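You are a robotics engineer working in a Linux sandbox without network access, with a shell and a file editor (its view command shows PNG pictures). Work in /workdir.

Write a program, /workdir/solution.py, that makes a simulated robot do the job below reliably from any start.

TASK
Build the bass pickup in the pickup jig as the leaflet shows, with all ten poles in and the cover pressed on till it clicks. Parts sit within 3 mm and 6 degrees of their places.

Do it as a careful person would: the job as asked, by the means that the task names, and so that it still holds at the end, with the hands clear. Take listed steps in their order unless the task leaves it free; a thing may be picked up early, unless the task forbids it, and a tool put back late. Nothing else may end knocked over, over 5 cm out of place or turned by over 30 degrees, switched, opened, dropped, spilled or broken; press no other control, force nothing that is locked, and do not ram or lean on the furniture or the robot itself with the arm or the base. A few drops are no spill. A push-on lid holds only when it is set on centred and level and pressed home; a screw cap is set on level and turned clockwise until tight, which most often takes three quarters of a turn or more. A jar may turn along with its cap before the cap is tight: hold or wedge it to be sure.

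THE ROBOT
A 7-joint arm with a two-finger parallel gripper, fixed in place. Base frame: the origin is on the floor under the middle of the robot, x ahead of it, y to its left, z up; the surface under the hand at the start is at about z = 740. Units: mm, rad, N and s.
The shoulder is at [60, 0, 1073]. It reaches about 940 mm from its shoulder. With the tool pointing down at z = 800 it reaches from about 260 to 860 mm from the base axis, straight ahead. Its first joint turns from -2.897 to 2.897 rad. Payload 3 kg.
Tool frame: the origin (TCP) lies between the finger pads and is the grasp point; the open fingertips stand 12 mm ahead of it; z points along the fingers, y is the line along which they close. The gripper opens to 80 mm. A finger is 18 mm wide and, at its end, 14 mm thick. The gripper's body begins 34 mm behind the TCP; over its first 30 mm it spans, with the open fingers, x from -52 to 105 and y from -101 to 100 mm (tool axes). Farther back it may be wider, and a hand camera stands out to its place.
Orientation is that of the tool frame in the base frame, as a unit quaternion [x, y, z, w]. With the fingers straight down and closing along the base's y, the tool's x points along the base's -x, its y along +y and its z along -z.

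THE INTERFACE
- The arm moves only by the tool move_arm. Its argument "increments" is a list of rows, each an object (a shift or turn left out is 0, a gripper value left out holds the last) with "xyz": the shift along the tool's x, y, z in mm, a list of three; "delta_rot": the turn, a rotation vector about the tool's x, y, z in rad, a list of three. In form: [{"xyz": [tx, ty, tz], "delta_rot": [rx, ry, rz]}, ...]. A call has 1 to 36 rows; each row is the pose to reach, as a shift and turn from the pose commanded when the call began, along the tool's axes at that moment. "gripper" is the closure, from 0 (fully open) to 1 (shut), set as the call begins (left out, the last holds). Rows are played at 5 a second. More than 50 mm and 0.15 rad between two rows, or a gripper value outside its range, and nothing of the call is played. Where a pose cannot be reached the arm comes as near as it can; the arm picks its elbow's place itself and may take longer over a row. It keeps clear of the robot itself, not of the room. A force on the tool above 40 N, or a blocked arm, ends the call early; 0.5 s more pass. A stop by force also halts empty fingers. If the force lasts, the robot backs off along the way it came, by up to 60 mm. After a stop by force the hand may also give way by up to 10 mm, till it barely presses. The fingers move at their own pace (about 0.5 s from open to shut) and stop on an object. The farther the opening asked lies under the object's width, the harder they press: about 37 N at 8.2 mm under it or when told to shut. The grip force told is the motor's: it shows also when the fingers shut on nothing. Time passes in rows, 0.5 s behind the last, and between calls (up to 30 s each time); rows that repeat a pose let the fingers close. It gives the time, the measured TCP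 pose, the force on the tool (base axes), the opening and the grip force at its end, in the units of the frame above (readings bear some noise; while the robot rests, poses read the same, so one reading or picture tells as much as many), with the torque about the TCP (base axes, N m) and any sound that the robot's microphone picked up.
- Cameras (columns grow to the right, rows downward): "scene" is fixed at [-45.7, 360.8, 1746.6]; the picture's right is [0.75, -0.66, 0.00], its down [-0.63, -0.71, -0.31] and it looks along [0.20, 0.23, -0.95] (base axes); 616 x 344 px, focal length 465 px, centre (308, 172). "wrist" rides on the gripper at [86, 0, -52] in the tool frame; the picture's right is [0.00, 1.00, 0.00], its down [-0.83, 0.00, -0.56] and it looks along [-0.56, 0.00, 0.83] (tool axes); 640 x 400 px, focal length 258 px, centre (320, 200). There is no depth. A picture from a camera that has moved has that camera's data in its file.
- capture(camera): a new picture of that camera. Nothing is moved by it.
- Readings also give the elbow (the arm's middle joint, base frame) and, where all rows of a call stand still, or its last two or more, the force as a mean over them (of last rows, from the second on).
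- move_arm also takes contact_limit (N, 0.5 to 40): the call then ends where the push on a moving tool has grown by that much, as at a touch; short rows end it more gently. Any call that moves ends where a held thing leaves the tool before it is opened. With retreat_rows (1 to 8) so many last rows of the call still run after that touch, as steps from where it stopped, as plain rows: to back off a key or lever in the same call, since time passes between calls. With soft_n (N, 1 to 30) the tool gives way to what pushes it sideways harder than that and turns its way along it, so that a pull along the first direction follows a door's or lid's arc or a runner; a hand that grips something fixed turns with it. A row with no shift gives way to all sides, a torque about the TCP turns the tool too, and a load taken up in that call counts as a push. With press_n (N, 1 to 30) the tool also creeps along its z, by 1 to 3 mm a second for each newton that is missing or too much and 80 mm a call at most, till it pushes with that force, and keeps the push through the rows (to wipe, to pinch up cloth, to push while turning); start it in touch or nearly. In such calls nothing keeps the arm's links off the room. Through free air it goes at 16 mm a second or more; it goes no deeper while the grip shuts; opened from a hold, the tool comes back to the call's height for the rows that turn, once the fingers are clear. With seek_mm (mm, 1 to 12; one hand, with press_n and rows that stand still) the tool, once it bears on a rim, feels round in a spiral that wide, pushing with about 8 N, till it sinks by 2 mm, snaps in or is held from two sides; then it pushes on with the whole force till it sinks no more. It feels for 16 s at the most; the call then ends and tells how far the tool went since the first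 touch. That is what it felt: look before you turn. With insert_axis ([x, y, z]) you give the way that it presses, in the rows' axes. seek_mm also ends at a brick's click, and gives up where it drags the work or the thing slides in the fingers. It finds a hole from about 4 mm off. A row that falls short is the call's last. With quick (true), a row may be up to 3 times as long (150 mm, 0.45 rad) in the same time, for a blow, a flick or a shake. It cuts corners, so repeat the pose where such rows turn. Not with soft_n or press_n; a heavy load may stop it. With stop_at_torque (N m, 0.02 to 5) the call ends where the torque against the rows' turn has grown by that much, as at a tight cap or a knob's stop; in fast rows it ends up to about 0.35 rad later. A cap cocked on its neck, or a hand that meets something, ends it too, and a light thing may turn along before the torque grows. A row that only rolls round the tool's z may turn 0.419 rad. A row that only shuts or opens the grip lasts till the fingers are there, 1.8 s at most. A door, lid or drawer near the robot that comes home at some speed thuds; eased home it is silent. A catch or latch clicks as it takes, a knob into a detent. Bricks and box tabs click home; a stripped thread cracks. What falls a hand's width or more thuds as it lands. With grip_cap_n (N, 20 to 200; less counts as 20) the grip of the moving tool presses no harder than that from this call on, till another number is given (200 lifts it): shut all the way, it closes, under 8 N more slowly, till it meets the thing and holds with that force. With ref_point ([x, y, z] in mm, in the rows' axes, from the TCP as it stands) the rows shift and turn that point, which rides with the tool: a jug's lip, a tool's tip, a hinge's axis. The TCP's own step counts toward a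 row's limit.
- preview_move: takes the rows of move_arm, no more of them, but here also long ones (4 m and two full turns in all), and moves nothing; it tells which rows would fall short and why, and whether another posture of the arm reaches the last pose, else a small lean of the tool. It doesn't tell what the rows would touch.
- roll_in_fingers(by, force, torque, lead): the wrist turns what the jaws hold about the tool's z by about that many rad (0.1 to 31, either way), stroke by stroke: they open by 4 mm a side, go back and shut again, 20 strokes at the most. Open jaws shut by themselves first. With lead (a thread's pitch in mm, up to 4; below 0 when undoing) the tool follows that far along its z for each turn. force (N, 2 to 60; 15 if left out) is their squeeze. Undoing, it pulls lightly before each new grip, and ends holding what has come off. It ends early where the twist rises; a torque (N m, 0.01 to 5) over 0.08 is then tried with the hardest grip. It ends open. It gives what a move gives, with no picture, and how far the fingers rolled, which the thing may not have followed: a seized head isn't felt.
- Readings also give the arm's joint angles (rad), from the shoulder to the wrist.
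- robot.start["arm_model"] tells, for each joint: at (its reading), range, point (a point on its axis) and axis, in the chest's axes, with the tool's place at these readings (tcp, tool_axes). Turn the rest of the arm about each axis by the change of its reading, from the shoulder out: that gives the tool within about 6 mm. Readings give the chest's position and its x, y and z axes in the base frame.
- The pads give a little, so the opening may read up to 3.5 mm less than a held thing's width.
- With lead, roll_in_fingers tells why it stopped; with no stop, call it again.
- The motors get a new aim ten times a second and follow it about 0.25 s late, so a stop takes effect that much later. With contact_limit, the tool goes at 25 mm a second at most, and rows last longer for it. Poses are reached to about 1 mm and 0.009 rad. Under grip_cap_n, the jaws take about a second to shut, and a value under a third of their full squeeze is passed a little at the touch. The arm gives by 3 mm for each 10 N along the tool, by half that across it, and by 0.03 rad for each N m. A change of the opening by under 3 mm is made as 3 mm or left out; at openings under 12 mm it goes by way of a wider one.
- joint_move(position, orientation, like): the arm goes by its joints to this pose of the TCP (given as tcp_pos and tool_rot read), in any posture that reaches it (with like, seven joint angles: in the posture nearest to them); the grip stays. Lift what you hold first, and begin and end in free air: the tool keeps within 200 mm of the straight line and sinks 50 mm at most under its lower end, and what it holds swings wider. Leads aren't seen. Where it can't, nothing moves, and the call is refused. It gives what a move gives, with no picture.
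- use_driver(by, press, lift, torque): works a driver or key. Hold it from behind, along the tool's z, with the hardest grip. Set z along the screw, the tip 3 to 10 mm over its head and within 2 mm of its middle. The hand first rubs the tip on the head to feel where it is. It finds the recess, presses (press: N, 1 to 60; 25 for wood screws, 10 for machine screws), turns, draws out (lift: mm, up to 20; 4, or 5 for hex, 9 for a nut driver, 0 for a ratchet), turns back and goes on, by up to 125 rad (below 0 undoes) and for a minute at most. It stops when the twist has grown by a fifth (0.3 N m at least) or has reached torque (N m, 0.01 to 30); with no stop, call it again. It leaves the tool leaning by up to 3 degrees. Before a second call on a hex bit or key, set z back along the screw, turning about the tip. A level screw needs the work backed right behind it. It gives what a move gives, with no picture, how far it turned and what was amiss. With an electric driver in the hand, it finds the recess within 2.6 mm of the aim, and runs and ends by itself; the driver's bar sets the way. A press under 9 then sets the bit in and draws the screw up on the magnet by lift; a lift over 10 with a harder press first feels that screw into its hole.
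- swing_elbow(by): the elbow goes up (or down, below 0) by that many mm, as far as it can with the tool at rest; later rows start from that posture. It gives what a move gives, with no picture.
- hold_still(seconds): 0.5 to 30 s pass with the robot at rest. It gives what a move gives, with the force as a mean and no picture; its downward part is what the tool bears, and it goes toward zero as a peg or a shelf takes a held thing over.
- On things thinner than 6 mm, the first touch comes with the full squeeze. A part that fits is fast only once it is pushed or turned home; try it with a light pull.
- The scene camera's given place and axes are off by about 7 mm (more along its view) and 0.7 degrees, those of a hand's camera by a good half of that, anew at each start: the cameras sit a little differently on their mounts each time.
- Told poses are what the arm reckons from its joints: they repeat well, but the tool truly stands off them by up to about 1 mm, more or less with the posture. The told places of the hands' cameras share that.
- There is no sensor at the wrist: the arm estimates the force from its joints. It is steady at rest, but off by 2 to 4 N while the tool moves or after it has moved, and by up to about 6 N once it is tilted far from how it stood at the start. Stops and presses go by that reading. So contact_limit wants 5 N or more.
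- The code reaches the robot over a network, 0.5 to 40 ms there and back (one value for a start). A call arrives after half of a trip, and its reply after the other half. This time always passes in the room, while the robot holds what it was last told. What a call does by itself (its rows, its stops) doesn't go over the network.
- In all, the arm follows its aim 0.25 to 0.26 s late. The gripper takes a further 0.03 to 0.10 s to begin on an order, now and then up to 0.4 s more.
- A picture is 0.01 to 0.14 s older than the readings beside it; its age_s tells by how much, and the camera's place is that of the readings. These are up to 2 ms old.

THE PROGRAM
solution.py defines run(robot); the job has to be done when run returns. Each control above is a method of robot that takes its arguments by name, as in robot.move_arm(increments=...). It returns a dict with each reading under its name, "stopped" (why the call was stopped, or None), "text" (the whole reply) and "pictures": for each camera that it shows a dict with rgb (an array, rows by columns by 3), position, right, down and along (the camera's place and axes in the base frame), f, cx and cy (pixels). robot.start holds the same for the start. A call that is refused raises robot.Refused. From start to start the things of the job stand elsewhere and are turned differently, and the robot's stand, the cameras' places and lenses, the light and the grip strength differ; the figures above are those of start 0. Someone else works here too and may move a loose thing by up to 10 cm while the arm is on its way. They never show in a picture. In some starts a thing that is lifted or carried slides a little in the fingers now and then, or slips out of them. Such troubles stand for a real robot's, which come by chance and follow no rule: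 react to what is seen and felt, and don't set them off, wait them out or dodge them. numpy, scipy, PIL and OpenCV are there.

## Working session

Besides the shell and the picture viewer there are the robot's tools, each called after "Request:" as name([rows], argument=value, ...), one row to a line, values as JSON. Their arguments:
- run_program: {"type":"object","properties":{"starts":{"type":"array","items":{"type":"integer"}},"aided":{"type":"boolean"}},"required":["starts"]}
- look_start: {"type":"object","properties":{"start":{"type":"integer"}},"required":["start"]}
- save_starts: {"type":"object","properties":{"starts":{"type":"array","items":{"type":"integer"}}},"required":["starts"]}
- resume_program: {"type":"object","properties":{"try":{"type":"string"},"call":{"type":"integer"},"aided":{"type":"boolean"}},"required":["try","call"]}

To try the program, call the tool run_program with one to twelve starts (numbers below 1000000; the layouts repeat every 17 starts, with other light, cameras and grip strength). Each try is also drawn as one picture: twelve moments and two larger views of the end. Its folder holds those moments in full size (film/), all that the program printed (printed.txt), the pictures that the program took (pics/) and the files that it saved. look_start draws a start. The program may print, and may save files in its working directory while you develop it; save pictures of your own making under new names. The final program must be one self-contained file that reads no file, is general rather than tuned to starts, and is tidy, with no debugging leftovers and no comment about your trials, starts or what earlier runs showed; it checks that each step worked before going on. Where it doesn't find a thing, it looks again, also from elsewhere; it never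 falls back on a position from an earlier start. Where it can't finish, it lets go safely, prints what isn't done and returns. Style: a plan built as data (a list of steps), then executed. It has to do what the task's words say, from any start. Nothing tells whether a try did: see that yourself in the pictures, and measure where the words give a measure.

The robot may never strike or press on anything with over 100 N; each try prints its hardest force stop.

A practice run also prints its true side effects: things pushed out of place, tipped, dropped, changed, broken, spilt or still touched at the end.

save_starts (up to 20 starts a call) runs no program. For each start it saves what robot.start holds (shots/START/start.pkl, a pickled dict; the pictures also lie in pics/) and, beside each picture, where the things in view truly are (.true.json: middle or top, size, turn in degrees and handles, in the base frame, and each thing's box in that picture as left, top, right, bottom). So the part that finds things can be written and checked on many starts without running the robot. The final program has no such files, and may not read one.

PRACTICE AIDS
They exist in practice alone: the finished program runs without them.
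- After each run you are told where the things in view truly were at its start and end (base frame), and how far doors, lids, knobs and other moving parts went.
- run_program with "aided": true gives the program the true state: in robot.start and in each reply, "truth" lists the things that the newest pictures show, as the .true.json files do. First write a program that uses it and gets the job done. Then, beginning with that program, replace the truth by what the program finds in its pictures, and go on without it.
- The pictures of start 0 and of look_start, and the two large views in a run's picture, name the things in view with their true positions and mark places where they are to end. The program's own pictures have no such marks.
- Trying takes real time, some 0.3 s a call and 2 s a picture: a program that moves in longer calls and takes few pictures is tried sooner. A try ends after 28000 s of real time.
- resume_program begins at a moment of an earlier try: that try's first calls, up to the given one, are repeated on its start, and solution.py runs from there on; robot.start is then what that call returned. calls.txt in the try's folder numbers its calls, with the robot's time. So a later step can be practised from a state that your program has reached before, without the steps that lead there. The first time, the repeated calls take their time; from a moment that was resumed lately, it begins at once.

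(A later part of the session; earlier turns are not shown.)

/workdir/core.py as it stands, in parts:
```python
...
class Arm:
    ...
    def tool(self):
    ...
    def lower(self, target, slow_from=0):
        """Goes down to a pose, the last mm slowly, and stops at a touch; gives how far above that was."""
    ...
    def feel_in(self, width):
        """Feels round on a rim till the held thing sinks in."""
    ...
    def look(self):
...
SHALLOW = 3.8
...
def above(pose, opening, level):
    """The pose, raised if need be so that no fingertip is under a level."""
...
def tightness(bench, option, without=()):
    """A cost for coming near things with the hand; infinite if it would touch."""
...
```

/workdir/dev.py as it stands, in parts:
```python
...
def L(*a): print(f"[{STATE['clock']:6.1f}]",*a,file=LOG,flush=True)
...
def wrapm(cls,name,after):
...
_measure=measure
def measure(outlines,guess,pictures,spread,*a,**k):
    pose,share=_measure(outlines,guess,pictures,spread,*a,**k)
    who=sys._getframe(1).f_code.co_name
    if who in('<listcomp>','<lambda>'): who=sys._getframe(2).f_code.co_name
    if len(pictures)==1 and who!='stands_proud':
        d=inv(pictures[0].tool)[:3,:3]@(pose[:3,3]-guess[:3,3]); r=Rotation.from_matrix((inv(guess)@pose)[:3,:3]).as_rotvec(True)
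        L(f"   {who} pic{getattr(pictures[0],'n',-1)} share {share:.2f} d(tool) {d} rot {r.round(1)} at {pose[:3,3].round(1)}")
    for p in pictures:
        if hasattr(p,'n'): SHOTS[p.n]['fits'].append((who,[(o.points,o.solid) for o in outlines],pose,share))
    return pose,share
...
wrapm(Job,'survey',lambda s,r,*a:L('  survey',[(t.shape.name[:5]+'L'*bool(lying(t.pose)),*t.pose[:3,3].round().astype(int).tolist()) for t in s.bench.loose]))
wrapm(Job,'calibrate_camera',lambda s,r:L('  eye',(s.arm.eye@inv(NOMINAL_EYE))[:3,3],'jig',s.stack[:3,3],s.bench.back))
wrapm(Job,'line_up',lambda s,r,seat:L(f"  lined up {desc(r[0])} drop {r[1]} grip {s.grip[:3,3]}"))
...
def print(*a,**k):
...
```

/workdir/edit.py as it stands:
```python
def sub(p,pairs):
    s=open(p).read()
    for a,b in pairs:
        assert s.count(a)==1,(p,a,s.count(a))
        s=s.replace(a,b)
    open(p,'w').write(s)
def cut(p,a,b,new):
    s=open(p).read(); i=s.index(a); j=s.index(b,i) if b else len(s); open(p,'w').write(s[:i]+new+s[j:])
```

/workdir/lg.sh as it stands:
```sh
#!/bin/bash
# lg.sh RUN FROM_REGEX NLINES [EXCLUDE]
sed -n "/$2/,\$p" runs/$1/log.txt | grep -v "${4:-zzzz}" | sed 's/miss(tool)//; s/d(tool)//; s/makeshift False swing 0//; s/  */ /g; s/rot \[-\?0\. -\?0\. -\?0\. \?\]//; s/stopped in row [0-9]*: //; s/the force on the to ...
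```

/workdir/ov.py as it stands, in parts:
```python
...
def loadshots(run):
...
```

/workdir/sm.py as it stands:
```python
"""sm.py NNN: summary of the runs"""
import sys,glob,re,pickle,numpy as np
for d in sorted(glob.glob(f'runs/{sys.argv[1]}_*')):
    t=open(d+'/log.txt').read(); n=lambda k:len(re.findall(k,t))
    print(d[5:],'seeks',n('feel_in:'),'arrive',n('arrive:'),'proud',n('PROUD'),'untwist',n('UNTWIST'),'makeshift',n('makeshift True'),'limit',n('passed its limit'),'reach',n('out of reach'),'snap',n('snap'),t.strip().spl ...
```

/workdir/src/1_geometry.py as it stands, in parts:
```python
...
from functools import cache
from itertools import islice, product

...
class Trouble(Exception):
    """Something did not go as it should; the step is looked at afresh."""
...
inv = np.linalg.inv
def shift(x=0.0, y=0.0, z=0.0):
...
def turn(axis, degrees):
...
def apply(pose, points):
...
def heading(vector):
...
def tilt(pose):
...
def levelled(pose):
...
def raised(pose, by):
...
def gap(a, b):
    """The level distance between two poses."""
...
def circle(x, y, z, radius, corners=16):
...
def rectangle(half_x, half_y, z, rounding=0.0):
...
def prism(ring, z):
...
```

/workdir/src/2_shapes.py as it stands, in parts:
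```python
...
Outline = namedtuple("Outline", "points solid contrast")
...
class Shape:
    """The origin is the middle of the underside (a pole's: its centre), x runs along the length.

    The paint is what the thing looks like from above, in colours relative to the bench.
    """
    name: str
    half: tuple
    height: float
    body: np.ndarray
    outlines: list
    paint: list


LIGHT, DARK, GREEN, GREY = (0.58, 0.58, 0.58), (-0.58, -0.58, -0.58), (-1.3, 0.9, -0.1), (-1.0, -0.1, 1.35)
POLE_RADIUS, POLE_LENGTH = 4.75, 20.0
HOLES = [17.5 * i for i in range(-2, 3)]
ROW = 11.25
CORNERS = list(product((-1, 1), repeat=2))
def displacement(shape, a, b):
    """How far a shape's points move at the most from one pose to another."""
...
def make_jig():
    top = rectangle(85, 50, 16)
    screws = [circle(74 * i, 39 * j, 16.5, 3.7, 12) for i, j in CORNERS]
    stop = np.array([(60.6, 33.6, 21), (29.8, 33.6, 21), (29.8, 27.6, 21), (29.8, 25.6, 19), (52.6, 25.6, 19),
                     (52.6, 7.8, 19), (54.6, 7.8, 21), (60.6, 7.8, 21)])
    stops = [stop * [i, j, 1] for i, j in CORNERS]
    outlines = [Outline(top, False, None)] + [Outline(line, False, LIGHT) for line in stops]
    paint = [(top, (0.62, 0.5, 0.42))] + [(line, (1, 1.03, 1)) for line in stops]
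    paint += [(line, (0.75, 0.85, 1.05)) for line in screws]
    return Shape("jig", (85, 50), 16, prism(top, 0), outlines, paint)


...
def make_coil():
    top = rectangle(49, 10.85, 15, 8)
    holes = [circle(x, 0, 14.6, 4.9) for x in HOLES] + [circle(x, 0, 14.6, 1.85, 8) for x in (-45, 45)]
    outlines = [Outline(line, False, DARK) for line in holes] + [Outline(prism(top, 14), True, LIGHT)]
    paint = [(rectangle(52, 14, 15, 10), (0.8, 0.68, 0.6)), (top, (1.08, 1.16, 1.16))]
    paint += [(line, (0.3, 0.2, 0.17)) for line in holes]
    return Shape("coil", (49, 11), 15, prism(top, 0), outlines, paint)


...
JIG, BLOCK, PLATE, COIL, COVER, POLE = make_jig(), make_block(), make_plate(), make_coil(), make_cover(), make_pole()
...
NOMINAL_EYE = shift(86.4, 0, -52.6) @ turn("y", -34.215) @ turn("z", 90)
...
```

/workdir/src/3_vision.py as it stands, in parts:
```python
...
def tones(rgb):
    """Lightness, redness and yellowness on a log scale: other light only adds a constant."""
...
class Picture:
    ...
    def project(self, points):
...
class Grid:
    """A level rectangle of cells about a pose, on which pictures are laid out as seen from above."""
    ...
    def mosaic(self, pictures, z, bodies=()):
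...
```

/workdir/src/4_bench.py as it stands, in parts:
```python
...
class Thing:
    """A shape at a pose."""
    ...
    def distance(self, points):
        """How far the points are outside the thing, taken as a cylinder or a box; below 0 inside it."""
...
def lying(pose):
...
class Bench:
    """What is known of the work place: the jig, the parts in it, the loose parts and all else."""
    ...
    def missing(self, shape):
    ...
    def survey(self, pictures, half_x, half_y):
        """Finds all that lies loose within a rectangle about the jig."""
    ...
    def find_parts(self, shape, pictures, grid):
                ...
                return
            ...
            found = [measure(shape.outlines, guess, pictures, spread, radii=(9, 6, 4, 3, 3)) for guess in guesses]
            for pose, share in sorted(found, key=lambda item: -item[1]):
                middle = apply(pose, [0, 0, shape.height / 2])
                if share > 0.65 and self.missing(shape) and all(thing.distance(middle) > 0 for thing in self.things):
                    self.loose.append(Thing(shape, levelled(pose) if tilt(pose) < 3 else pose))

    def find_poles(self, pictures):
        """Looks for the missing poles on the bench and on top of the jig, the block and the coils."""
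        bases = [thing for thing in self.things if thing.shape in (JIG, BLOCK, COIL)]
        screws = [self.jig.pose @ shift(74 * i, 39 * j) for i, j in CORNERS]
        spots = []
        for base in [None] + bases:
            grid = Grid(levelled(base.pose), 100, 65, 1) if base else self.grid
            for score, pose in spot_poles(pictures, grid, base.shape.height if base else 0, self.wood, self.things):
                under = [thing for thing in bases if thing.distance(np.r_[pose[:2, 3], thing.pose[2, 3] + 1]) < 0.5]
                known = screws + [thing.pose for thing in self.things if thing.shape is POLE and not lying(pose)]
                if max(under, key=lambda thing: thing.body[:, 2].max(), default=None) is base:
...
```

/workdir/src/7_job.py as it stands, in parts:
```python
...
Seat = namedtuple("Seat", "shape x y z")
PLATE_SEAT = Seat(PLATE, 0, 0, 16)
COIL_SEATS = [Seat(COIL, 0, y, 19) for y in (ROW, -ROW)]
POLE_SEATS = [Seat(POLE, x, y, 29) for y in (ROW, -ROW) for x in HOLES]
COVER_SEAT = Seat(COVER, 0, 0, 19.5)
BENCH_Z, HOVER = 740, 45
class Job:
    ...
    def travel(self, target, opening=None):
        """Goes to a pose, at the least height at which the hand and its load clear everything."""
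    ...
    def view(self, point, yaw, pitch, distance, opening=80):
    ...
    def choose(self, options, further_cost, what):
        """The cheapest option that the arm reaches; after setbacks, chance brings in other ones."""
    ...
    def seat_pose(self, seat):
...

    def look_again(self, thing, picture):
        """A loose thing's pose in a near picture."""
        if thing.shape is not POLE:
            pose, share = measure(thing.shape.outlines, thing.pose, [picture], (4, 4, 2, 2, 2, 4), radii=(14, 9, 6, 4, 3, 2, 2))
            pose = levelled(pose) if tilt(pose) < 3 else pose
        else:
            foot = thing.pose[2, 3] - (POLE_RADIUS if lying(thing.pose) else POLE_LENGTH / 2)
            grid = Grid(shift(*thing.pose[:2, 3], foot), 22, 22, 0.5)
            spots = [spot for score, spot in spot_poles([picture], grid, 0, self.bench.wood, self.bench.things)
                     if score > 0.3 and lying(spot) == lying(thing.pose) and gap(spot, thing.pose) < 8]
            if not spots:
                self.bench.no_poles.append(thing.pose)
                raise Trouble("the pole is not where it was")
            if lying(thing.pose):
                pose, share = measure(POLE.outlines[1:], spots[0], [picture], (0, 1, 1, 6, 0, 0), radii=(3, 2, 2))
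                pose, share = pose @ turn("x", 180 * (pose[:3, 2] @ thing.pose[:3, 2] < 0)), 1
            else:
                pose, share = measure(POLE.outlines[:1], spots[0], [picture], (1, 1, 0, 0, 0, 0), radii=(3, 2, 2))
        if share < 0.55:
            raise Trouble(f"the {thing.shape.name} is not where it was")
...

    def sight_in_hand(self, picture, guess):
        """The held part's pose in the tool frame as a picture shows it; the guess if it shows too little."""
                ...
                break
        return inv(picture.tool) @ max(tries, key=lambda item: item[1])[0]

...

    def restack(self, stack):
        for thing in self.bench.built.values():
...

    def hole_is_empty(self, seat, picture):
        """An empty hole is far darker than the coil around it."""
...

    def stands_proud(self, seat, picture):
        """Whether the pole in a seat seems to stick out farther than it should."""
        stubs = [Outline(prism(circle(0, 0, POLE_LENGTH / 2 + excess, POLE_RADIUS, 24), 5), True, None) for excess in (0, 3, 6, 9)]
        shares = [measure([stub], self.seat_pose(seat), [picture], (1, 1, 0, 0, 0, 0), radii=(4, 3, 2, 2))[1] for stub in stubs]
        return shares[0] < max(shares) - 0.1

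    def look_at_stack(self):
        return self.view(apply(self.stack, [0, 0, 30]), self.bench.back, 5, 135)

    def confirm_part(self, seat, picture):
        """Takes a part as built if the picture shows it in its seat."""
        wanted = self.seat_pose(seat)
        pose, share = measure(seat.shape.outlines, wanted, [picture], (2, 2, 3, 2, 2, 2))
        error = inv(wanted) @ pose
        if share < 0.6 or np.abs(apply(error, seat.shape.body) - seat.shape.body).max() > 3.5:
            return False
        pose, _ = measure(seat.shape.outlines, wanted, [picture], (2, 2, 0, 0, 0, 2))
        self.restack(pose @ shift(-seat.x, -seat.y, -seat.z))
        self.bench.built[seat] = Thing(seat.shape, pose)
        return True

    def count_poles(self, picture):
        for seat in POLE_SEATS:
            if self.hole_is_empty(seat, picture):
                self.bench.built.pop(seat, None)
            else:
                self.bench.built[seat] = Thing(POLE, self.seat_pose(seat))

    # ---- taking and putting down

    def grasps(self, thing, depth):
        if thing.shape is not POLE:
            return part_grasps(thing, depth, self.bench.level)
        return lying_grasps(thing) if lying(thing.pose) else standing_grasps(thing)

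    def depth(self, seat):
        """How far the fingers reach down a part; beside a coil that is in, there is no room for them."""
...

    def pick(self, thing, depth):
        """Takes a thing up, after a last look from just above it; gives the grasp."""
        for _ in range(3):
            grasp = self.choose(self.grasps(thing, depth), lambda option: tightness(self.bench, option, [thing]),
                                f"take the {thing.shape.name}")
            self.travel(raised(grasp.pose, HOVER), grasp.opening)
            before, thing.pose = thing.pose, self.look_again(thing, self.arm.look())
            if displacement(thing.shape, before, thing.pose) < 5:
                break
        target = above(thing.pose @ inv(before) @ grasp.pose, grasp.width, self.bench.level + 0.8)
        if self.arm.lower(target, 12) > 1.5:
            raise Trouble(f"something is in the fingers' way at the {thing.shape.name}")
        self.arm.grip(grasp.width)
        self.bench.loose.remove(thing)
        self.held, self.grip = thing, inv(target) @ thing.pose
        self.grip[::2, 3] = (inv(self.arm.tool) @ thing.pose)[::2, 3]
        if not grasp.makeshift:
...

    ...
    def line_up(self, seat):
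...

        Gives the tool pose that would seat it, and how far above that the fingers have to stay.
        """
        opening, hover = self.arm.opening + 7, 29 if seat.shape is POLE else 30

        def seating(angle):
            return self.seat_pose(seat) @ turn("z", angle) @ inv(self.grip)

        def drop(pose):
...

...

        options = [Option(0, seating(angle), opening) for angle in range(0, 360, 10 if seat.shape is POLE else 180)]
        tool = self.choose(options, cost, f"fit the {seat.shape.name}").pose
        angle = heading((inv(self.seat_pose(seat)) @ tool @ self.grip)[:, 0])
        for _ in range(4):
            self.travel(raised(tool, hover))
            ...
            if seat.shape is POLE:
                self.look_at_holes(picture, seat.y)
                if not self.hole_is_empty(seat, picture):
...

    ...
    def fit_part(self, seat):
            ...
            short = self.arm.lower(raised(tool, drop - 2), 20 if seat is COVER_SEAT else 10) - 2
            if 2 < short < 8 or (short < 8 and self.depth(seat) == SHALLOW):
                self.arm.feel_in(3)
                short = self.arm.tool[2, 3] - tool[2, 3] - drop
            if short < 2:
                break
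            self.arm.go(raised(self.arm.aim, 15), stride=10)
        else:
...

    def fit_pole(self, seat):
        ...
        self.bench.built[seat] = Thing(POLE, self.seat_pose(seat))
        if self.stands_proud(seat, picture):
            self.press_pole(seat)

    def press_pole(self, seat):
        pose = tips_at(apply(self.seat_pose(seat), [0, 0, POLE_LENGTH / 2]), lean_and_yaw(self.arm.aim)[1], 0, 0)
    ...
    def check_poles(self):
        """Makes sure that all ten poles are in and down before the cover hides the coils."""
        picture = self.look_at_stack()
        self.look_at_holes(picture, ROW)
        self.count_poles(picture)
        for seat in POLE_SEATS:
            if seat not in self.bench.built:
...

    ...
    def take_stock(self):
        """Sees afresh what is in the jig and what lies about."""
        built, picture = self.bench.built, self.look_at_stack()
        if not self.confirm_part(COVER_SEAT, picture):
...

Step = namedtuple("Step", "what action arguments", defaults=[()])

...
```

View /workdir/tmp/a.png

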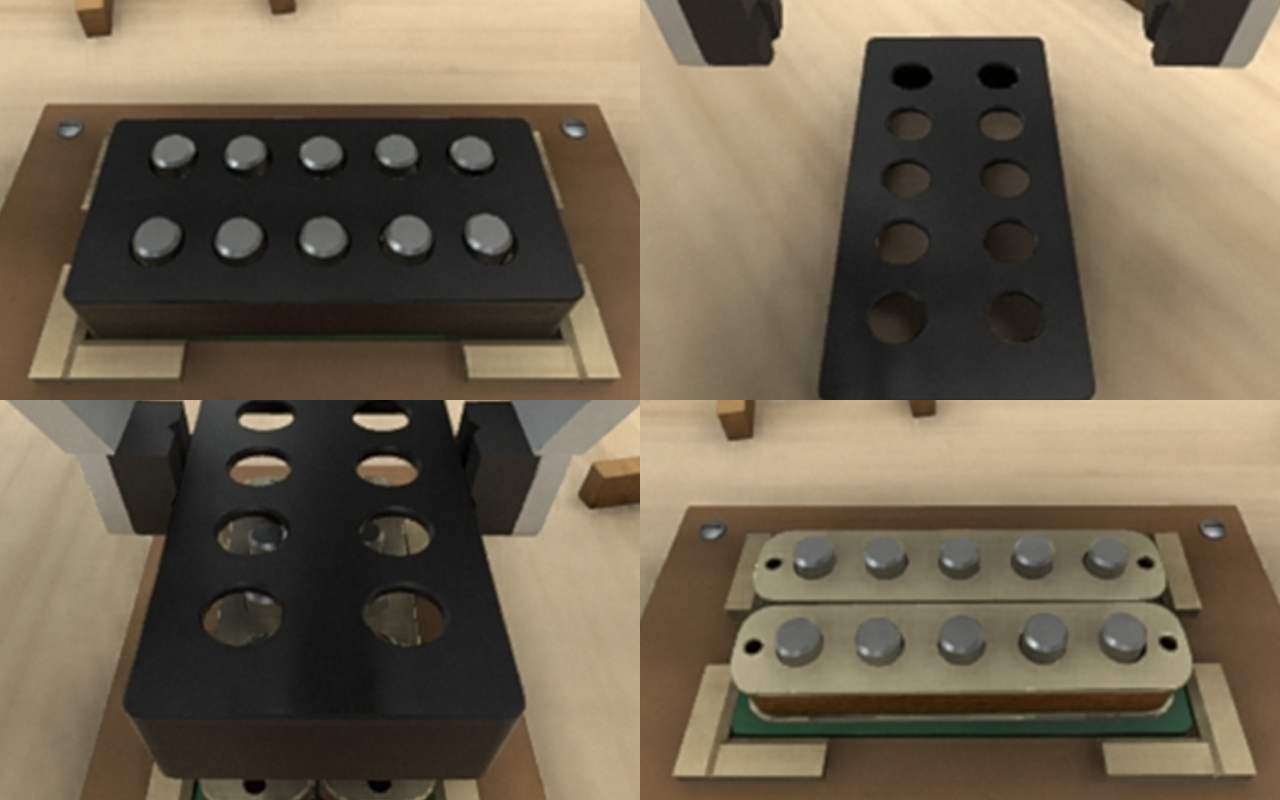

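```bash
cd /workdir && cp -r src src_016 && python - <<'E'
from edit import *
sub('src/2_shapes.py',[
('''    The paint is what the thing looks like from above, in colours relative to the bench.
    """''','''    The paint is what the thing looks like from above: its top first, then what is drawn over or
    around it, in colours relative to the bench.
    """'''),
('''    top = rectangle(85, 50, 16)
    screws = [circle(74 * i, 39 * j, 16.5, 3.7, 12) for i, j in CORNERS]''','''    top = rectangle(85, 50, 16)
    screws = [circle(74 * i, 39 * j, 16.5, 3.7, 12) for i, j in CORNERS]'''),
('''    outlines = [Outline(top, False, None)] + [Outline(line, False, LIGHT) for line in stops]
''','''    bevel = np.array([0, 0, 0.5])
    outlines = [Outline(top - bevel, False, None)] + [Outline(line - bevel, False, LIGHT) for line in stops]
'''),
('''    paint = [(rectangle(52, 14, 15, 10), (0.8, 0.68, 0.6)), (top, (1.08, 1.16, 1.16))]
    paint += [(line, (0.3, 0.2, 0.17)) for line in holes]''','''    shadow = np.vstack([top, top[:1], rectangle(52, 14, 15, 10), rectangle(52, 14, 15, 10)[:1]])
    paint = [(top, (1.08, 1.16, 1.16)), (shadow, (0.8, 0.68, 0.6))] + [(line, (0.3, 0.2, 0.17)) for line in holes]'''),
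])
sub('src/4_bench.py',[
('''                middle = apply(pose, [0, 0, shape.height / 2])
                if share > 0.65 and self.missing(shape) and all(thing.distance(middle) > 0 for thing in self.things):
                    self.loose.append(Thing(shape, levelled(pose) if tilt(pose) < 3 else pose))
''','''                middle = apply(pose, [0, 0, shape.height / 2])
                taken = any(thing.distance(middle) < 0 for thing in self.things if thing.shape in (shape, JIG))
                if share > 0.65 and self.missing(shape) and not taken and self.has_colour(shape, pose, pictures):
                    self.loose.append(Thing(shape, levelled(pose) if tilt(pose) < 3 else pose))

    def has_colour(self, shape, pose, pictures):
        """Whether the top that is seen at a pose has the shape's colour rather than another part's."""
        seen = np.median(Grid(pose, 26, 9, 2).mosaic(pictures, shape.height), axis=(0, 1)) - self.wood

        def difference(other):
            return np.linalg.norm((seen - tones(170 * np.array(other.paint[0][1])) + tones([170] * 3)) * [1, 0.6, 0.6])

        return shape is BLOCK or shape is min((PLATE, COIL, COVER), key=difference)
'''),
])
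cut('src/7_job.py','    def look_again(self','    def sight_in_hand','''    def look_again(self, thing, picture):
        """A loose thing's pose in a near picture."""
        outlines, starts, radii = thing.shape.outlines, [thing.pose], (5, 3, 2, 2)
        if thing.shape is not POLE:
            spread, radii = (4, 4, 2, 2, 2, 4), (14, 9, 6, 4, 3, 2, 2)
        else:
            starts += [shift(*offset) @ thing.pose for offset in circle(0, 0, 0, 2.5, 6)]
            spread = (2, 2, 0, 0, 0, 0)
            if lying(thing.pose):
                starts = [start @ turn("x", angle) for start in starts for angle in (0, -12, 12)]
                outlines, spread = outlines[1:], (0, 2, 2, 8, 0, 0)
        pose, share = max((measure(outlines, start, [picture], spread, radii=radii) for start in starts), key=by_share)
        if share < 0.55:
            if thing.shape is POLE:
                self.bench.no_poles.append(thing.pose)
            raise Trouble(f"the {thing.shape.name} is not where it was")
        return levelled(pose) if tilt(pose) < 3 else pose

''')
cut('src/7_job.py','        return inv(picture.tool) @ max(tries','    def restack','''        return inv(picture.tool) @ max(tries, key=by_share)[0]

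    def follow_slide(self, picture):
        """Corrects the grip by as much as the held part has moved in the picture since it was taken."""
        sight = self.sight_in_hand(picture, self.sight)
        before, now = (picture.project(apply(picture.tool @ pose, self.held.shape.body)) for pose in (self.sight, sight))
        if np.linalg.norm(now - before, axis=1).max() > 3:
            self.grip, self.sight = sight @ inv(self.sight) @ self.grip, sight

    def look_at_holes(self, pictures, rows):
        """Measures the coils in these rows; the stack has a little play in the jig."""
        outlines = [line._replace(points=line.points + [0, y, 19]) for y in rows
                    for x, line in zip_longest(HOLES, COIL.outlines) if Seat(POLE, x, y, 29) not in self.bench.built]
        hidden = [apply(thing.pose, prism(circle(0, 0, 10, POLE_RADIUS), 5))
                  for thing in self.bench.built.values() if thing.shape is POLE]
        if self.held:
            hidden.append(apply(pictures[0].tool @ self.grip, self.held.shape.body))
        pose, share = measure(outlines, self.bench.jig.pose, pictures, (1.5, 1.5, 0, 0, 0, 1), hidden)
        if share < 0.45:
            raise Trouble("can't make out the coil's holes")
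        self.restack(pose)

''')
cut('src/7_job.py','    def stands_proud','    # ---- taking and putting','''    def stands_proud(self, seat, picture):
        """Whether the pole in a seat seems to stick out farther than it should."""
        stubs = [Outline(prism(circle(0, 0, POLE_LENGTH / 2 + excess, POLE_RADIUS, 24), 5), True, None) for excess in range(0, 16, 3)]
        shares = [measure([stub], self.seat_pose(seat), [picture], (1, 1, 0, 0, 0, 0), radii=(4, 3, 2, 2))[1] for stub in stubs]
        return shares[0] < max(shares) - 0.1

    def look_at_stack(self):
        """Pictures of the jig from straight above and from the front."""
        middle = apply(self.bench.jig.pose, [0, 0, 30])
        return [self.view(middle, self.bench.back, pitch, distance) for pitch, distance in ((-25, 150), (5, 135))]

    def confirm_part(self, seat, pictures):
        """Takes a part as built if the pictures show it in its seat; the cover's sides mirror the jig."""
        wanted, pictures = self.bench.jig.pose @ shift(seat.x, seat.y, seat.z), pictures[:1 if seat is COVER_SEAT else 2]
        pose, share = measure(seat.shape.outlines, wanted, pictures, (2, 2, 3, 2, 2, 2))
        self.bench.built.pop(seat, None)
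        if share < 0.6 or displacement(seat.shape, wanted, pose) > 3.5 or not self.bench.has_colour(seat.shape, pose, pictures):
            return False
        pose, _ = measure(seat.shape.outlines, wanted, pictures, (2, 2, 0, 0, 0, 2))
        self.restack(pose @ shift(-seat.x, -seat.y, -seat.z))
        self.bench.built[seat] = Thing(seat.shape, pose)
        return True

    def count_poles(self, pictures):
        """Takes those poles as built whose round ends show in their seats."""
        self.look_at_holes(pictures, (ROW, -ROW))
        for seat in POLE_SEATS:
            _, share = measure(POLE.outlines[:1], self.seat_pose(seat), pictures[:1], (1, 1, 2, 0, 0, 0), radii=(4, 3, 2, 2))
            if self.hole_is_empty(seat, pictures[0]):
                self.bench.built.pop(seat, None)
            elif share > 0.6:
                self.bench.built[seat] = Thing(POLE, self.seat_pose(seat))

''')
cut('src/7_job.py','    def pick(self','        if self.arm.lower(target, 12)','''    def pick(self, thing, depth):
        """Takes a thing up after a last look: at a lying pole from straight above, else from over the grasp."""
        rolling = thing.shape is POLE and lying(thing.pose)
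        if rolling:
            thing.pose = self.look_again(thing, self.view(thing.pose[:3, 3], self.bench.back, -25, 150))
        for _ in range(3):
            grasp = self.choose(self.grasps(thing, depth), lambda option: tightness(self.bench, option, [thing]),
                                f"take the {thing.shape.name}")
            self.travel(raised(grasp.pose, HOVER), grasp.opening)
            before = thing.pose
            if not rolling:
                thing.pose = self.look_again(thing, self.arm.look())
            if displacement(thing.shape, before, thing.pose) < 5:
                break
        target = above(thing.pose @ inv(before) @ grasp.pose, grasp.width, self.bench.level + 0.8)
''')
sub('src/7_job.py',[
('''        Gives the tool pose that would seat it, and how far above that the fingers have to stay.
        """
        opening, hover = self.arm.opening + 7, 29 if seat.shape is POLE else 30

        def seating(angle):
            return self.seat_pose(seat) @ turn("z", angle) @ inv(self.grip)
''','''        Gives the tool pose that would seat it, and how far above that the fingers have to stay. The
        second coil leans away from the first, which lets it down farther.
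        """
        opening, hover = self.arm.opening + 7, 29 if seat.shape is POLE else 30
        lean = -7 * np.sign(seat.y) * (self.depth(seat) == SHALLOW)

        def seating(angle):
            return self.seat_pose(seat) @ turn("x", lean) @ turn("z", angle) @ inv(self.grip)
'''),
('''        tool = self.choose(options, cost, f"fit the {seat.shape.name}").pose
        angle = heading((inv(self.seat_pose(seat)) @ tool @ self.grip)[:, 0])
''','''        tool = self.choose(options, cost, f"fit the {seat.shape.name}").pose
        angle = heading((inv(seating(0) @ self.grip) @ tool @ self.grip)[:, 0])
'''),
('self.look_at_holes(picture, seat.y)','self.look_at_holes([picture], [seat.y])'),
('''            if 2 < short < 8 or (short < 8 and self.depth(seat) == SHALLOW):
                self.arm.feel_in(3)
                short = self.arm.tool[2, 3] - tool[2, 3] - drop
            if short < 2:
                break
''','''            if 1.5 < short < (19 if seat is COVER_SEAT else 8):
                self.arm.feel_in(3)
                short = self.arm.tool[2, 3] - tool[2, 3] - drop
            if short < 2 and gap(self.arm.tool, tool) < 3.5:
                break
'''),
('''        picture = self.look_at_stack()
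        self.look_at_holes(picture, ROW)
        self.count_poles(picture)
''','''        pictures = self.look_at_stack()
        self.count_poles(pictures)
'''),
('''            if self.stands_proud(seat, picture):
                self.press_pole(seat)

    def press_cover''','''            if self.stands_proud(seat, pictures[1]):
                self.press_pole(seat)

    def press_cover'''),
])
cut('src/7_job.py','        built, picture = self.bench.built, self.look_at_stack()','Step = namedtuple','''        built, pictures = self.bench.built, self.look_at_stack()
        if all(seat in built for seat in POLE_SEATS):
            self.confirm_part(COVER_SEAT, pictures)
        elif all(seat in built for seat in COIL_SEATS):
            self.count_poles(pictures)
        elif PLATE_SEAT in built:
            for seat in COIL_SEATS:
                self.confirm_part(seat, pictures)
        else:
            self.confirm_part(PLATE_SEAT, pictures)
        self.survey(*pictures)


''')
sub('src/1_geometry.py',[('from itertools import islice, product','from itertools import islice, product, zip_longest')])
sub('src/3_vision.py',[('''def measure(outlines''','''def by_share(measured):
    return measured[1]


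def measure(outlines''')])
sub('src/4_bench.py',[('sorted(found, key=lambda item: -item[1])','sorted(found, key=by_share, reverse=True)')])
sub('dev.py',[("if len(pictures)==1 and who!='stands_proud':","if who=='<genexpr>': who=sys._getframe(2).f_code.co_name\n    if (len(pictures)==1 and who not in('stands_proud','look_again','count_poles')) or who in('confirm_part','look_at_holes'):"),
("wrapm(Job,'calibrate_camera',lambda s,r:L('  eye',(s.arm.eye@inv(NOMINAL_EYE))[:3,3],'jig',s.stack[:3,3],s.bench.back))",
"""wrapm(Bench,'__init__',lambda s,r,j:L('  jig',j[:3,3],s.back))
def _la(s,r,t,p):
    f=max([f for f in SHOTS[p.n]['fits'] if f[0]=='look_again'],key=lambda f:f[3])
    L(f"   look_again pic{p.n} share {f[3]:.2f} d(tool) {p.tool[:3,:3].T@(r-t.pose)[:3,3]} at {r[:3,3].round(1)} tilt {tilt(r):.0f}")
wrapm(Job,'look_again',_la)
wrapm(Bench,'has_colour',lambda s,r,sh,*a:r or L('   wrong colour',sh.name,a[0][:3,3]))""")])
E
./build.sh dev.py && cat > t3.py <<'E'
from ov import *
import glob
for d in sorted(glob.glob('runs/01[56]_*')):
    P=loadshots(d[5:]); sv=[p for p in P[7:] if p.who=='view'][:6]
    T=[t for p in sv for t in p.truth or []]
    b=Bench(shift(*sv[1].tool[:2,3],740)); b.wood=np.median(Grid(b.jig.pose,400,300,4).mosaic(sv,0),axis=(0,1))
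    out=set()
    for t in T:
        sh={'green baseplate':PLATE,'wound bass coil':COIL,'black bass cover':COVER}.get(t['name'])
        if sh:
            pose=shift(*t['centre'][:2],t['foot_top_z'][0])@turn('z',t['yaw'])
            seen=np.median(Grid(pose,26,9,2).mosaic(sv,sh.height),axis=(0,1))-b.wood
            out.add((sh.name[:3],b.has_colour(sh,pose,sv),*seen.astype(float).round(1).tolist()))
    print(d[5:],sorted(out))
for s in (PLATE,COIL,COVER): print(tones(170*np.array(s.paint[0][1]))-tones([170]*3))
E
python t3.py | sed "s/, True//g; s/'//g"
```

```text
015_start0 [(bas, -0.7, -2.0, 0.4), (coi, -0.0, -0.2, -0.0), (coi, 0.3, -0.2, -0.1), (cov, -1.2, -0.3, -0.5)]
015_start1 [(bas, -0.6, -2.0, 0.4), (coi, 0.1, -0.2, -0.0), (coi, 0.3, -0.2, -0.1), (cov, -0.8, -0.3, -0.6)]
015_start11 [(bas, -0.6, -2.0, 0.5), (coi, 0.0, -0.2, -0.0), (coi, 0.1, -0.2, -0.0), (cov, -0.9, -0.3, -0.6)]
015_start14 [(bas, -0.7, -2.0, 0.4), (coi, 0.2, -0.2, -0.1), (coi, 0.3, -0.2, -0.1), (cov, -1.1, -0.3, -0.5)]
015_start4 [(bas, -0.6, -2.0, 0.4), (coi, 0.2, -0.1, -0.0), (coi, 0.3, -0.2, -0.1), (cov, -0.9, -0.3, -0.5)]
015_start5 [(bas, -0.6, -2.0, 0.5), (coi, 0.0, -0.1, 0.0), (coi, 0.3, -0.2, -0.1), (cov, -1.1, -0.3, -0.5)]
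016_start0 [(bas, -0.7, -2.0, 0.5), (coi, -0.0, -0.2, -0.0), (coi, 0.3, -0.2, -0.1), (cov, -1.2, -0.3, -0.5)]
016_start11 [(bas, -0.6, -2.0, 0.5), (coi, 0.1, -0.2, -0.0), (cov, -0.9, -0.3, -0.5)]
016_start14 [(bas, -0.6, -2.0, 0.4), (coi, 0.1, -0.2, -0.1), (coi, 0.3, -0.2, -0.1), (cov, -1.1, -0.3, -0.5)]
016_start4 [(bas, -0.6, -2.0, 0.4), (coi, 0.2, -0.1, -0.0), (coi, 0.3, -0.2, -0.1), (cov, -0.9, -0.3, -0.5)]
[-0.79600906 -1.9923205   0.62419176]
[ 1.1809778e-01 -2.0367098e-01 -4.7683716e-07]
[-1.1369491  -0.28700447 -0.5789938 ]
```

Request:
run_program(starts=[21,24,28], aided=true)

```text
start 21: the program ran to its end; ended at 573 s after 338 calls; force stops 0; side effects: none; picture: runs/017_start21/film.png
truly, at the start (base frame, mm): green baseplate middle [68.0, 720.0, 758.0], turned 1.0 degrees; wound bass coil middle [6.0, 525.0, 747.0], turned 174.0 degrees; wound bass coil middle [-59.0, 601.0, 747.0], turned 25.0 degrees; pole piece middle [288.0, 740.0, 750.0], turned -19.0 degrees; pole piece middle [163.0, 473.0, 750.0], turned 21.0 degrees; pole piece middle [228.0, 543.0, 750.0], turned 139.0 degrees; pole piece middle [388.0, 628.0, 745.0], turned 108.0 degrees; pole piece middle [210.0, 475.0, 750.0], turned -47.0 degrees; pole piece middle [436.0, 569.0, 750.0], turned -177.0 degrees; pole piece middle [394.0, 541.0, 750.0], turned 56.0 degrees; pole piece middle [109.0, 467.0, 750.0], turned 43.0 degrees; pole piece middle [379.0, 587.0, 750.0], turned 29.0 degrees; black bass cover middle [200.0, 699.0, 749.0], turned -22.0 degrees; baseplate rest middle [68.0, 720.0, 747.0], turned 1.0 degrees
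truly, at the end (base frame, mm): green baseplate middle [151.0, 605.0, 760.0], turned 0.0 degrees; wound bass coil middle [151.0, 617.0, 766.0], turned -180.0 degrees; wound bass coil middle [151.0, 594.0, 766.0], turned 0.0 degrees; pole piece middle [186.0, 616.0, 769.0], turned 75.0 degrees; pole piece middle [169.0, 594.0, 769.0], turned -107.0 degrees; pole piece middle [133.0, 617.0, 769.0], turned 105.0 degrees; pole piece middle [115.0, 617.0, 769.0], turned 134.0 degrees; pole piece middle [186.0, 594.0, 769.0], turned 104.0 degrees; pole piece middle [151.0, 617.0, 769.0], turned -44.0 degrees; pole piece middle [151.0, 594.0, 769.0], turned 114.0 degrees; pole piece middle [133.0, 595.0, 769.0], turned 54.0 degrees; pole piece middle [168.0, 617.0, 769.0], turned 46.0 degrees; pole piece middle [116.0, 595.0, 769.0], turned 86.0 degrees; black bass cover middle [151.0, 605.0, 768.0], turned 0.0 degrees; baseplate rest middle [68.0, 720.0, 747.0], turned 1.0 degrees; drilled pole block middle [320.0, 614.0, 749.0], turned 0.0 degrees
check the cover and clear the hand: the cover doesn't sit right
check the cover and clear the hand: the cover doesn't sit right
The pickup is built and its cover has clicked.

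start 24: the program ran to its end; ended at 491 s after 292 calls; force stops 1, the hardest at 40 N; side effects: none; picture: runs/017_start24/film.png
truly, at the start (base frame, mm): green baseplate middle [500.0, 574.0, 758.0], turned -64.0 degrees; wound bass coil middle [440.0, 323.0, 747.0], turned 114.0 degrees; wound bass coil middle [267.0, 416.0, 747.0], turned -144.0 degrees; pole piece middle [371.0, 391.0, 750.0], turned 21.0 degrees; pole piece middle [493.0, 343.0, 750.0], turned 91.0 degrees; pole piece middle [579.0, 293.0, 750.0], turned 114.0 degrees; pole piece middle [464.0, 477.0, 750.0], turned 26.0 degrees; pole piece middle [800.0, 273.0, 750.0], turned -138.0 degrees; pole piece middle [773.0, 349.0, 750.0], turned 0.0 degrees; pole piece middle [556.0, 257.0, 750.0], turned -116.0 degrees; pole piece middle [526.0, 488.0, 750.0], turned 95.0 degrees; pole piece middle [726.0, 388.0, 745.0], turned 123.0 degrees; pole piece middle [647.0, 169.0, 750.0], turned 170.0 degrees; black bass cover middle [648.0, 467.0, 749.0], turned -42.0 degrees; drilled pole block middle [679.0, 283.0, 749.0], turned -45.0 degrees
truly, at the end (base frame, mm): green baseplate middle [533.0, 392.0, 760.0], turned -45.0 degrees; wound bass coil middle [541.0, 400.0, 766.0], turned 135.0 degrees; wound bass coil middle [525.0, 384.0, 766.0], turned 135.0 degrees; pole piece middle [500.0, 409.0, 769.0], turned 80.0 degrees; pole piece middle [517.0, 425.0, 769.0], turned 86.0 degrees; pole piece middle [541.0, 400.0, 769.0], turned 119.0 degrees; pole piece middle [554.0, 388.0, 769.0], turned 23.0 degrees; pole piece middle [538.0, 372.0, 769.0], turned -143.0 degrees; pole piece middle [513.0, 397.0, 769.0], turned -25.0 degrees; pole piece middle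 [566.0, 375.0, 769.0], turned -121.0 degrees; pole piece middle [529.0, 412.0, 769.0], turned 24.0 degrees; pole piece middle [550.0, 360.0, 769.0], turned 16.0 degrees; pole piece middle [525.0, 385.0, 769.0], turned 127.0 degrees; black bass cover middle [533.0, 392.0, 768.0], turned -46.0 degrees; baseplate rest middle [500.0, 574.0, 747.0], turned -64.0 degrees; drilled pole block middle [679.0, 283.0, 749.0], turned -45.0 degrees
set the cover on: the cover doesn't sit right
The pickup is built and its cover has clicked.

start 28: the program ran to its end; ended at 559 s after 319 calls; force stops 0; side effects: none; picture: runs/017_start28/film.png
truly, at the start (base frame, mm): green baseplate middle [737.0, 367.0, 758.0], turned -87.0 degrees; wound bass coil middle [727.0, 478.0, 747.0], turned 31.0 degrees; wound bass coil middle [518.0, 536.0, 747.0], turned -71.0 degrees; pole piece middle [646.0, 189.0, 750.0], turned 13.0 degrees; pole piece middle [532.0, 94.0, 750.0], turned 58.0 degrees; pole piece middle [764.0, 147.0, 750.0], turned 38.0 degrees; pole piece middle [556.0, 195.0, 750.0], turned -163.0 degrees; pole piece middle [499.0, 126.0, 750.0], turned -94.0 degrees; pole piece middle [711.0, 218.0, 750.0], turned 128.0 degrees; pole piece middle [681.0, 235.0, 745.0], turned 81.0 degrees; pole piece middle [676.0, 307.0, 750.0], turned 74.0 degrees; pole piece middle [748.0, 35.0, 745.0], turned 73.0 degrees; pole piece middle [512.0, 223.0, 750.0], turned 38.0 degrees; black bass cover middle [449.0, 347.0, 749.0], turned -45.0 degrees; drilled pole block middle [646.0, 90.0, 749.0], turned -101.0 degrees; control pot middle [560.0, -106.0, 757.0], turned -70.0 degrees
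truly, at the end (base frame, mm): green baseplate middle [605.0, 300.0, 760.0], turned -90.0 degrees; wound bass coil middle [594.0, 300.0, 766.0], turned 89.0 degrees; wound bass coil middle [617.0, 300.0, 766.0], turned -90.0 degrees; pole piece middle [618.0, 300.0, 769.0], turned 13.0 degrees; pole piece middle [594.0, 317.0, 769.0], turned 27.0 degrees; pole piece middle [595.0, 299.0, 769.0], turned 73.0 degrees; pole piece middle [617.0, 317.0, 769.0], turned -134.0 degrees; pole piece middle [594.0, 334.0, 769.0], turned -34.0 degrees; pole piece middle [617.0, 265.0, 769.0], turned 128.0 degrees; pole piece middle [594.0, 282.0, 769.0], turned -80.0 degrees; pole piece middle [617.0, 334.0, 769.0], turned 75.0 degrees; pole piece middle [594.0, 265.0, 769.0], turned -131.0 degrees; pole piece middle [617.0, 283.0, 769.0], turned 38.0 degrees; black bass cover middle [605.0, 300.0, 768.0], turned 90.0 degrees; baseplate rest middle [737.0, 367.0, 747.0], turned -87.0 degrees; drilled pole block middle [646.0, 90.0, 749.0], turned -101.0 degrees
The pickup is built and its cover has clicked.
```

```bash
cd /workdir && python sm.py 017; for s in 21 24 28; do echo == $s; grep "  jig" runs/017_start$s/log.txt | tail -1; W=190 ./lg.sh 017_start$s 'STEP set coil 2' 12 'choose\|sight_in\|arrive\|grip:\|follow' | sed -n '/STEP put/q;p'; W=190 ./lg.sh 017_start$s 'STEP check the poles' 40 'press_cover:.*\[\]$\|survey\|choose\|follow\|arrive\|grip:'; done
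```

```text
017_start21 seeks 2 arrive 30 proud 0 untwist 0 makeshift 1 limit 0 reach 0 snap 1 [ 572.5] cpu 41.777384726 pictures 99 calls 207
017_start24 seeks 3 arrive 8 proud 0 untwist 0 makeshift 1 limit 1 reach 0 snap 1 [ 491.2] cpu 34.701221388 pictures 86 calls 174
017_start28 seeks 2 arrive 28 proud 0 untwist 0 makeshift 3 limit 0 reach 0 snap 1 [ 558.9] cpu 30.508178743000002 pictures 80 calls 203
== 21
[  29.2]   jig [150.48 604.45 739.56] 89.55080062218022
[133.0] STEP set coil 2 on its pins [1. 0.6 0.4 2. -0.4 0.6 0.1]
[137.9] look_again pic23 share 0.99 [0.1 -0.68 -0.31] at [-58.8 600.7 739.9] tilt 0
[142.1] lower -> short 0.0 [0.01 0.55 -0.62] at [-59. 601.2 764. ] yaw24 p0.1 r-0.1 Fz 0.5
[148.9] lined up [149.9 590.4 781.4] yaw-1 p0.0 r7.0 drop 3.5 grip [0.24 -0. 23.02]
[151.9] lower -> short 0.0 [0.41 0.35 -1.05] at [149.5 590.6 784. ] yaw-0 p-0.0 r7.1 Fz 3.7
[162.7] confirm_part pic26 share 0.98 [0.26 0.56 -0.07] rot [-3.2 0. 0.5] at [149.8 593. 758.7]
[162.7] confirm_part pic26 share 0.94 [-0.57 0.57 -0.27] rot [0. 0. 0.5] at [149.8 593.8 758.6]
[430.6] STEP check the poles [1. 0.6 0.3 2. -0.3 0.6 1.6]
[438.5] look_at_holes pic70 share 0.90 [-0.93 -0.39 -0.44] rot [0. 0. -0.1] at [150.9 605.5 739.6]
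[438.5] poles xxxxxxxxxx
[438.5] STEP set the cover on [0.8 0.7 0.6 2. -0.6 0.6 0.3]
[443.1] look_again pic72 share 0.98 [-0.59 0.42 0.9 ] at [200.8 698.4 738.7] tilt 0
[447.3] lower -> short 0.0 [0.32 -0.28 -0.04] at [191.9 702.3 758. ] yaw158 p0.1 r0.0 Fz 0.2
[449.6] sight_in_hand pic73 share 0.94 [0.19 -0.01 -0.57] rot [0.1 -0.3 0.3] at [201. 698.5 739.2]
[453.6] sight_in_hand pic74 share 0.95 [0.24 -0.35 -0.45] rot [0. 0.4 -0.1] at [151.4 605.7 790. ]
[453.6] lined up [141.3 605.6 778.3] yaw179 p0.0 r-0.0 drop 0.0 grip [9.62 0. 19.22]
[462.1] lower -> short 0.0 [0.04 -0.13 -1.52] at [141.3 605.7 777.8] yaw179 p-0.1 r-0.1 Fz 8.8
[475.2] confirm_part pic75 share 0.97 [-0.16 -0.69 -1.43] rot [-0.4 -0.5 -0.1] at [151.2 605.2 760.3]
[475.2] confirm_part pic75 share 0.76 [-0.79 -1.03 -0.38] rot [0. 0. 0.1] at [151.5 605.3 759.1]
[475.2] STEP press the cover till it clicks [0.8 0.6 0.6 2. -0.6 0.6 0.2]
[487.6] lower -> short 0.0 [-0.08 0.38 -1.84] at [151.6 605.7 789.2] yaw-0 p0.1 r0.0 Fz 12.4
[489.4] press_cover: [151.3 605.4 788. ] yaw-0 p0.1 r0.0 w37.1 F[-2. -4.5 15.7] ['heard: snap']
[493.6] STEP check the cover and clear the hand [1.1 0.6 0.3 2. -0.3 0.6 1.6]
[501.1] confirm_part pic77 share 0.97 [0.16 -0.51 -0.12] rot [-0.2 -0.4 0.1] at [151. 604.3 759.2]
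[501.1] wrong colour cover [150.99 604.35 759.24]
[501.1] PRINT check the cover and clear the hand: the cover doesn't sit right
[507.4] confirm_part pic79 share 0.99 [0.24 -0.55 -0.07] rot [-0.1 -0.5 0. ] at [151. 604.3 759.2]
[507.4] confirm_part pic79 share 0.98 [0.15 -0.57 0.07]  at [151. 604.3 759.1]
[534.6] confirm_part pic87 share 0.95 [0.3 -0.43 -0.03] rot [-0.2 -0.8 0.1] at [150.9 604.2 759.2]
[534.6] wrong colour cover [150.91 604.18 759.22]
[534.6] PRINT check the cover and clear the hand: the cover doesn't sit right
[540.7] confirm_part pic89 share 0.97 [0.03 -0.35 -0.04] rot [-0.3 -0.5 -0. ] at [150.8 604.4 759.1]
[540.7] wrong colour cover [150.83 604.44 759.11]
[571.1] confirm_part pic97 share 0.95 [0.04 -0.42 0.22] rot [-0.3 -0.8 -0. ] at [150.9 604.3 758.9]
[571.1] confirm_part pic97 share 0.95 [0.02 -0.45 0.01] rot [0. 0. -0.1] at [150.9 604.4 759.1]
[572.5] PRINT The pickup is built and its cover has clicked.
[572.5] cpu 41.777384726 pictures 99 calls 207
== 24
[  28.1]   jig [535.04 392.09 740.3 ] 44.979623015198925
[114.8] STEP set coil 2 on its pins [0.5 0.6 0.2 2. -0.2 0.6 0. ]
[119.2] look_again pic23 share 0.93 [-0.2 -0. -0.03] at [268. 416.5 740.3] tilt 0
[123.3] lower -> short 0.0 [-0.03 0.2 0.12] at [267.9 416.7 763.7] yaw36 p0.1 r-0.0 Fz 0.3
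[130.8] lined up [526.2 381.9 782.5] yaw-45 p0.0 r7.0 drop 3.0 grip [-0.04 -0. 23.38]
[133.8] <genexpr>: [526.4 381.7 786.8] yaw-45 p0.1 r6.9 w21.2 F[-1.3 1.2 -0.9] touch []
[133.8] lower -> short 3.3 [-0.24 0.38 -3.28] at [526.4 381.7 786.8] yaw-45 p0.1 r6.9 Fz -0.9
[144.4] confirm_part pic26 share 1.00 [0.4 -1.22 0.18] rot [-1.4 0.1 0.1] at [527.6 383. 759.3]
[144.4] confirm_part pic26 share 0.99 [0.03 -1.24 0.01] rot [0. 0. 0.1] at [527.9 383.2 759.3]
[385.6] STEP check the poles [0.5 0.5 0.1 2. -0.1 0.6 1.6]
[394.0] look_at_holes pic69 share 0.93 [0.54 -0.76 0.25] rot [0. 0. -0.1] at [535.2 391.1 740.3]
[394.0] poles xxxxxxxxxx
[394.0] STEP set the cover on [0.3 0.6 0.4 2. -0.4 0.6 0.1]
[398.9] look_again pic71 share 1.00 [-0.33 -0.01 0.5 ] at [648.9 466.2 739.8] tilt 0
[403.1] lower -> short 0.0 [-0.35 0.39 -0.7 ] at [649.4 466.3 759.8] yaw-41 p0.1 r0.0 Fz -1.4
[405.2] sight_in_hand pic72 share 1.00 [-0.24 -0.02 -0.51] rot [0.4 -0.3 -0.1] at [649.3 466.4 740.3]
[409.1] sight_in_hand pic73 share 0.94 [-0.04 -0. 0.04] rot [-0.1 -0.1 0. ] at [534.8 391.4 790.5]
[409.1] lined up [535.5 390.8 779. ] yaw-45 p0.0 r-0.0 drop 0.0 grip [0.53 -0. 19.2 ]
[413.4] <genexpr>: [536.1 391.1 781.6] yaw-45 p0.0 r-0.1 w49.0 F[-0.7 -0.2 -0.9] touch []
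[413.4] lower -> short 4.6 [-0.16 0.65 -4.6 ] at [536.1 391.1 781.6] yaw-45 p0.0 r-0.1 Fz -0.9
[421.6] feel_in: [534.3 392.2 778.9] yaw-46 p0.2 r-0.2 w49.0 F[0.5 -1.1 1.2] it sank and bears again, or is held from t ['the tool went since the first touch: [-2.0, 0.8, -2.5]']
[434.1] confirm_part pic74 share 0.99 [1.19 0.2 -0.8 ] rot [-0.2 0.4 -0.5] at [534.4 391.7 761. ]
[434.1] wrong colour cover [534.37 391.71 761.03]
[434.1] PRINT set the cover on: the cover doesn't sit right
[440.3] confirm_part pic76 share 0.98 [1.2 0.22 -0.69] rot [-0.1 0.2 -0.5] at [534.3 391.7 760.9]
[440.3] confirm_part pic76 share 0.81 [0.75 0.58 0.35] rot [0. 0. -0.5] at [534. 391.9 759.8]
[457.0] STEP press the cover till it clicks [0.8 0.9 0.4 1.1 -0.2 1.4 0.3]
[474.6] lower -> short 0.0 [0.04 -0.31 -1.8 ] at [534.3 392.1 789.9] yaw134 p-0.0 r0.0 Fz 8.2
[478.2] press_cover: [534.5 392.5 788.8] yaw134 p0.0 r-0.1 w38.0 F[-1.3 -1.1 14.9] ['heard: snap']
[482.3] STEP check the cover and clear the hand [0.1 0.7 0.6 1.9 -0.6 0.7 -1.3]
[489.8] confirm_part pic84 share 1.00 [0.75 0.49 0.39] rot [-0.1 0.1 -0.5] at [534.1 391.8 759.8]
[489.8] confirm_part pic84 share 1.00 [0.74 0.49 0.34] rot [0. 0. -0.5] at [534.1 391.9 759.8]
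[491.2] PRINT The pickup is built and its cover has clicked.
[491.2] cpu 34.701221388 pictures 86 calls 174
== 28
[  29.3]   jig [604.52 299.53 739.28] -0.030810341768624294
[127.2] STEP set coil 2 on its pins [0.5 0.6 -0. 1.9 -0.1 0.6 0.5]
[131.1] look_again pic23 share 0.91 [-0.68 0.14 0.53] at [727.6 478.2 739. ] tilt 0
[135.3] lower -> short 0.0 [0.08 0.49 -0.25] at [724.3 476.8 758. ] yaw31 p16.1 r0.0 Fz 1.3
[147.0] lower -> short 0.0 [0.23 -0.35 -1.29] at [627.6 496.7 758. ] yaw131 p16.2 r-0.1 Fz 1.4
[152.1] look_again pic24 share 0.99 [0.83 -0.25 0.32] at [625.4 499.1 739. ] tilt 0
[156.3] lower -> short 0.0 [0.3 0.08 0.16] at [625.5 498.8 762.3] yaw132 p0.3 r-0.0 Fz -0.2
[163.0] lined up [590.2 298.8 781.1] yaw90 p0.0 r-7.0 drop 3.5 grip [-0.37 0. 23.04]
[168.3] lower -> short 0.0 [0.01 -0.35 -1.22] at [590.4 298.8 783.9] yaw90 p0.0 r-7.1 Fz 3.3
[181.9] confirm_part pic27 share 1.00 [0.46 -0.46 0.14] rot [-2.3 -0. 0.5] at [592.8 299.1 758.4]
[181.9] confirm_part pic27 share 1.00 [-0.14 -0.45 -0.07] rot [0. 0. 0.5] at [593.4 299.1 758.3]
[480.5] STEP check the poles [0.2 0.5 0.2 2. -0.2 0.6 -1.6]
[489.4] look_at_holes pic71 share 0.89 [0.09 -0.17 0.04] rot [0. 0. -0.1] at [604.4 299.4 739.3]
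[489.4] poles xxxxxxxxxx
[489.4] STEP set the cover on [0.7 0.6 -0.2 1.9 0.1 0.6 0.4]
[493.2] look_again pic73 share 1.00 [-0.27 0.02 0.59] at [449.4 346.1 738.7] tilt 0
[497.4] lower -> short 0.0 [0.14 0.64 -0.2 ] at [449.8 346.6 758.2] yaw-45 p0.1 r0.1 Fz 0.8
[499.5] sight_in_hand pic74 share 1.00 [0.03 0.04 -0.47] rot [-0.2 -0.4 -0.1] at [449.9 346.6 739.2]
[506.3] sight_in_hand pic75 share 0.94 [-0.16 0.03 0.15] rot [0. -0.1 -0. ] at [604.3 299. 788.6]
[506.3] lined up [604.4 299.2 778.3] yaw90 p0.0 r0.0 drop 0.0 grip [-0.11 0. 19.5 ]
[514.8] lower -> short 0.0 [-0.25 -0.47 -1.62] at [604.9 299.5 777.9] yaw90 p0.1 r-0.2 Fz 9.1
[527.9] confirm_part pic76 share 0.92 [0.35 -0.41 -1.32] rot [0. -0.2 -0.5] at [604.8 299.1 760.1]
[527.9] confirm_part pic76 share 0.74 [-0.42 0. -0.19] rot [0. 0. -0.5] at [605. 299.5 758.8]
[527.9] STEP press the cover till it clicks [0.7 0.6 -0.2 1.9 0.1 0.6 0.5]
[540.3] lower -> short 0.0 [-0.17 -0.32 -2.12] at [605.3 299.7 789.2] yaw90 p0.2 r0.0 Fz 12.5
[545.9] press_cover: [605. 299.7 787.9] yaw90 p0.2 r0.0 w38.1 F[-7.5 -0.1 20.8] ['heard: snap']
[550.0] STEP check the cover and clear the hand [0.3 0.6 0.2 1.9 -0.2 0.6 -1. ]
[557.5] confirm_part pic78 share 0.90 [-0.21 -0.54 -0.38] rot [-0.2 -0.2 -0.3] at [604.9 299. 759. ]
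[557.5] confirm_part pic78 share 0.89 [-0.39 -0.54 -0.18] rot [0. 0. -0.3] at [605. 299. 758.8]
[558.9] PRINT The pickup is built and its cover has clicked.
[558.9] cpu 30.508178743000002 pictures 80 calls 203
```

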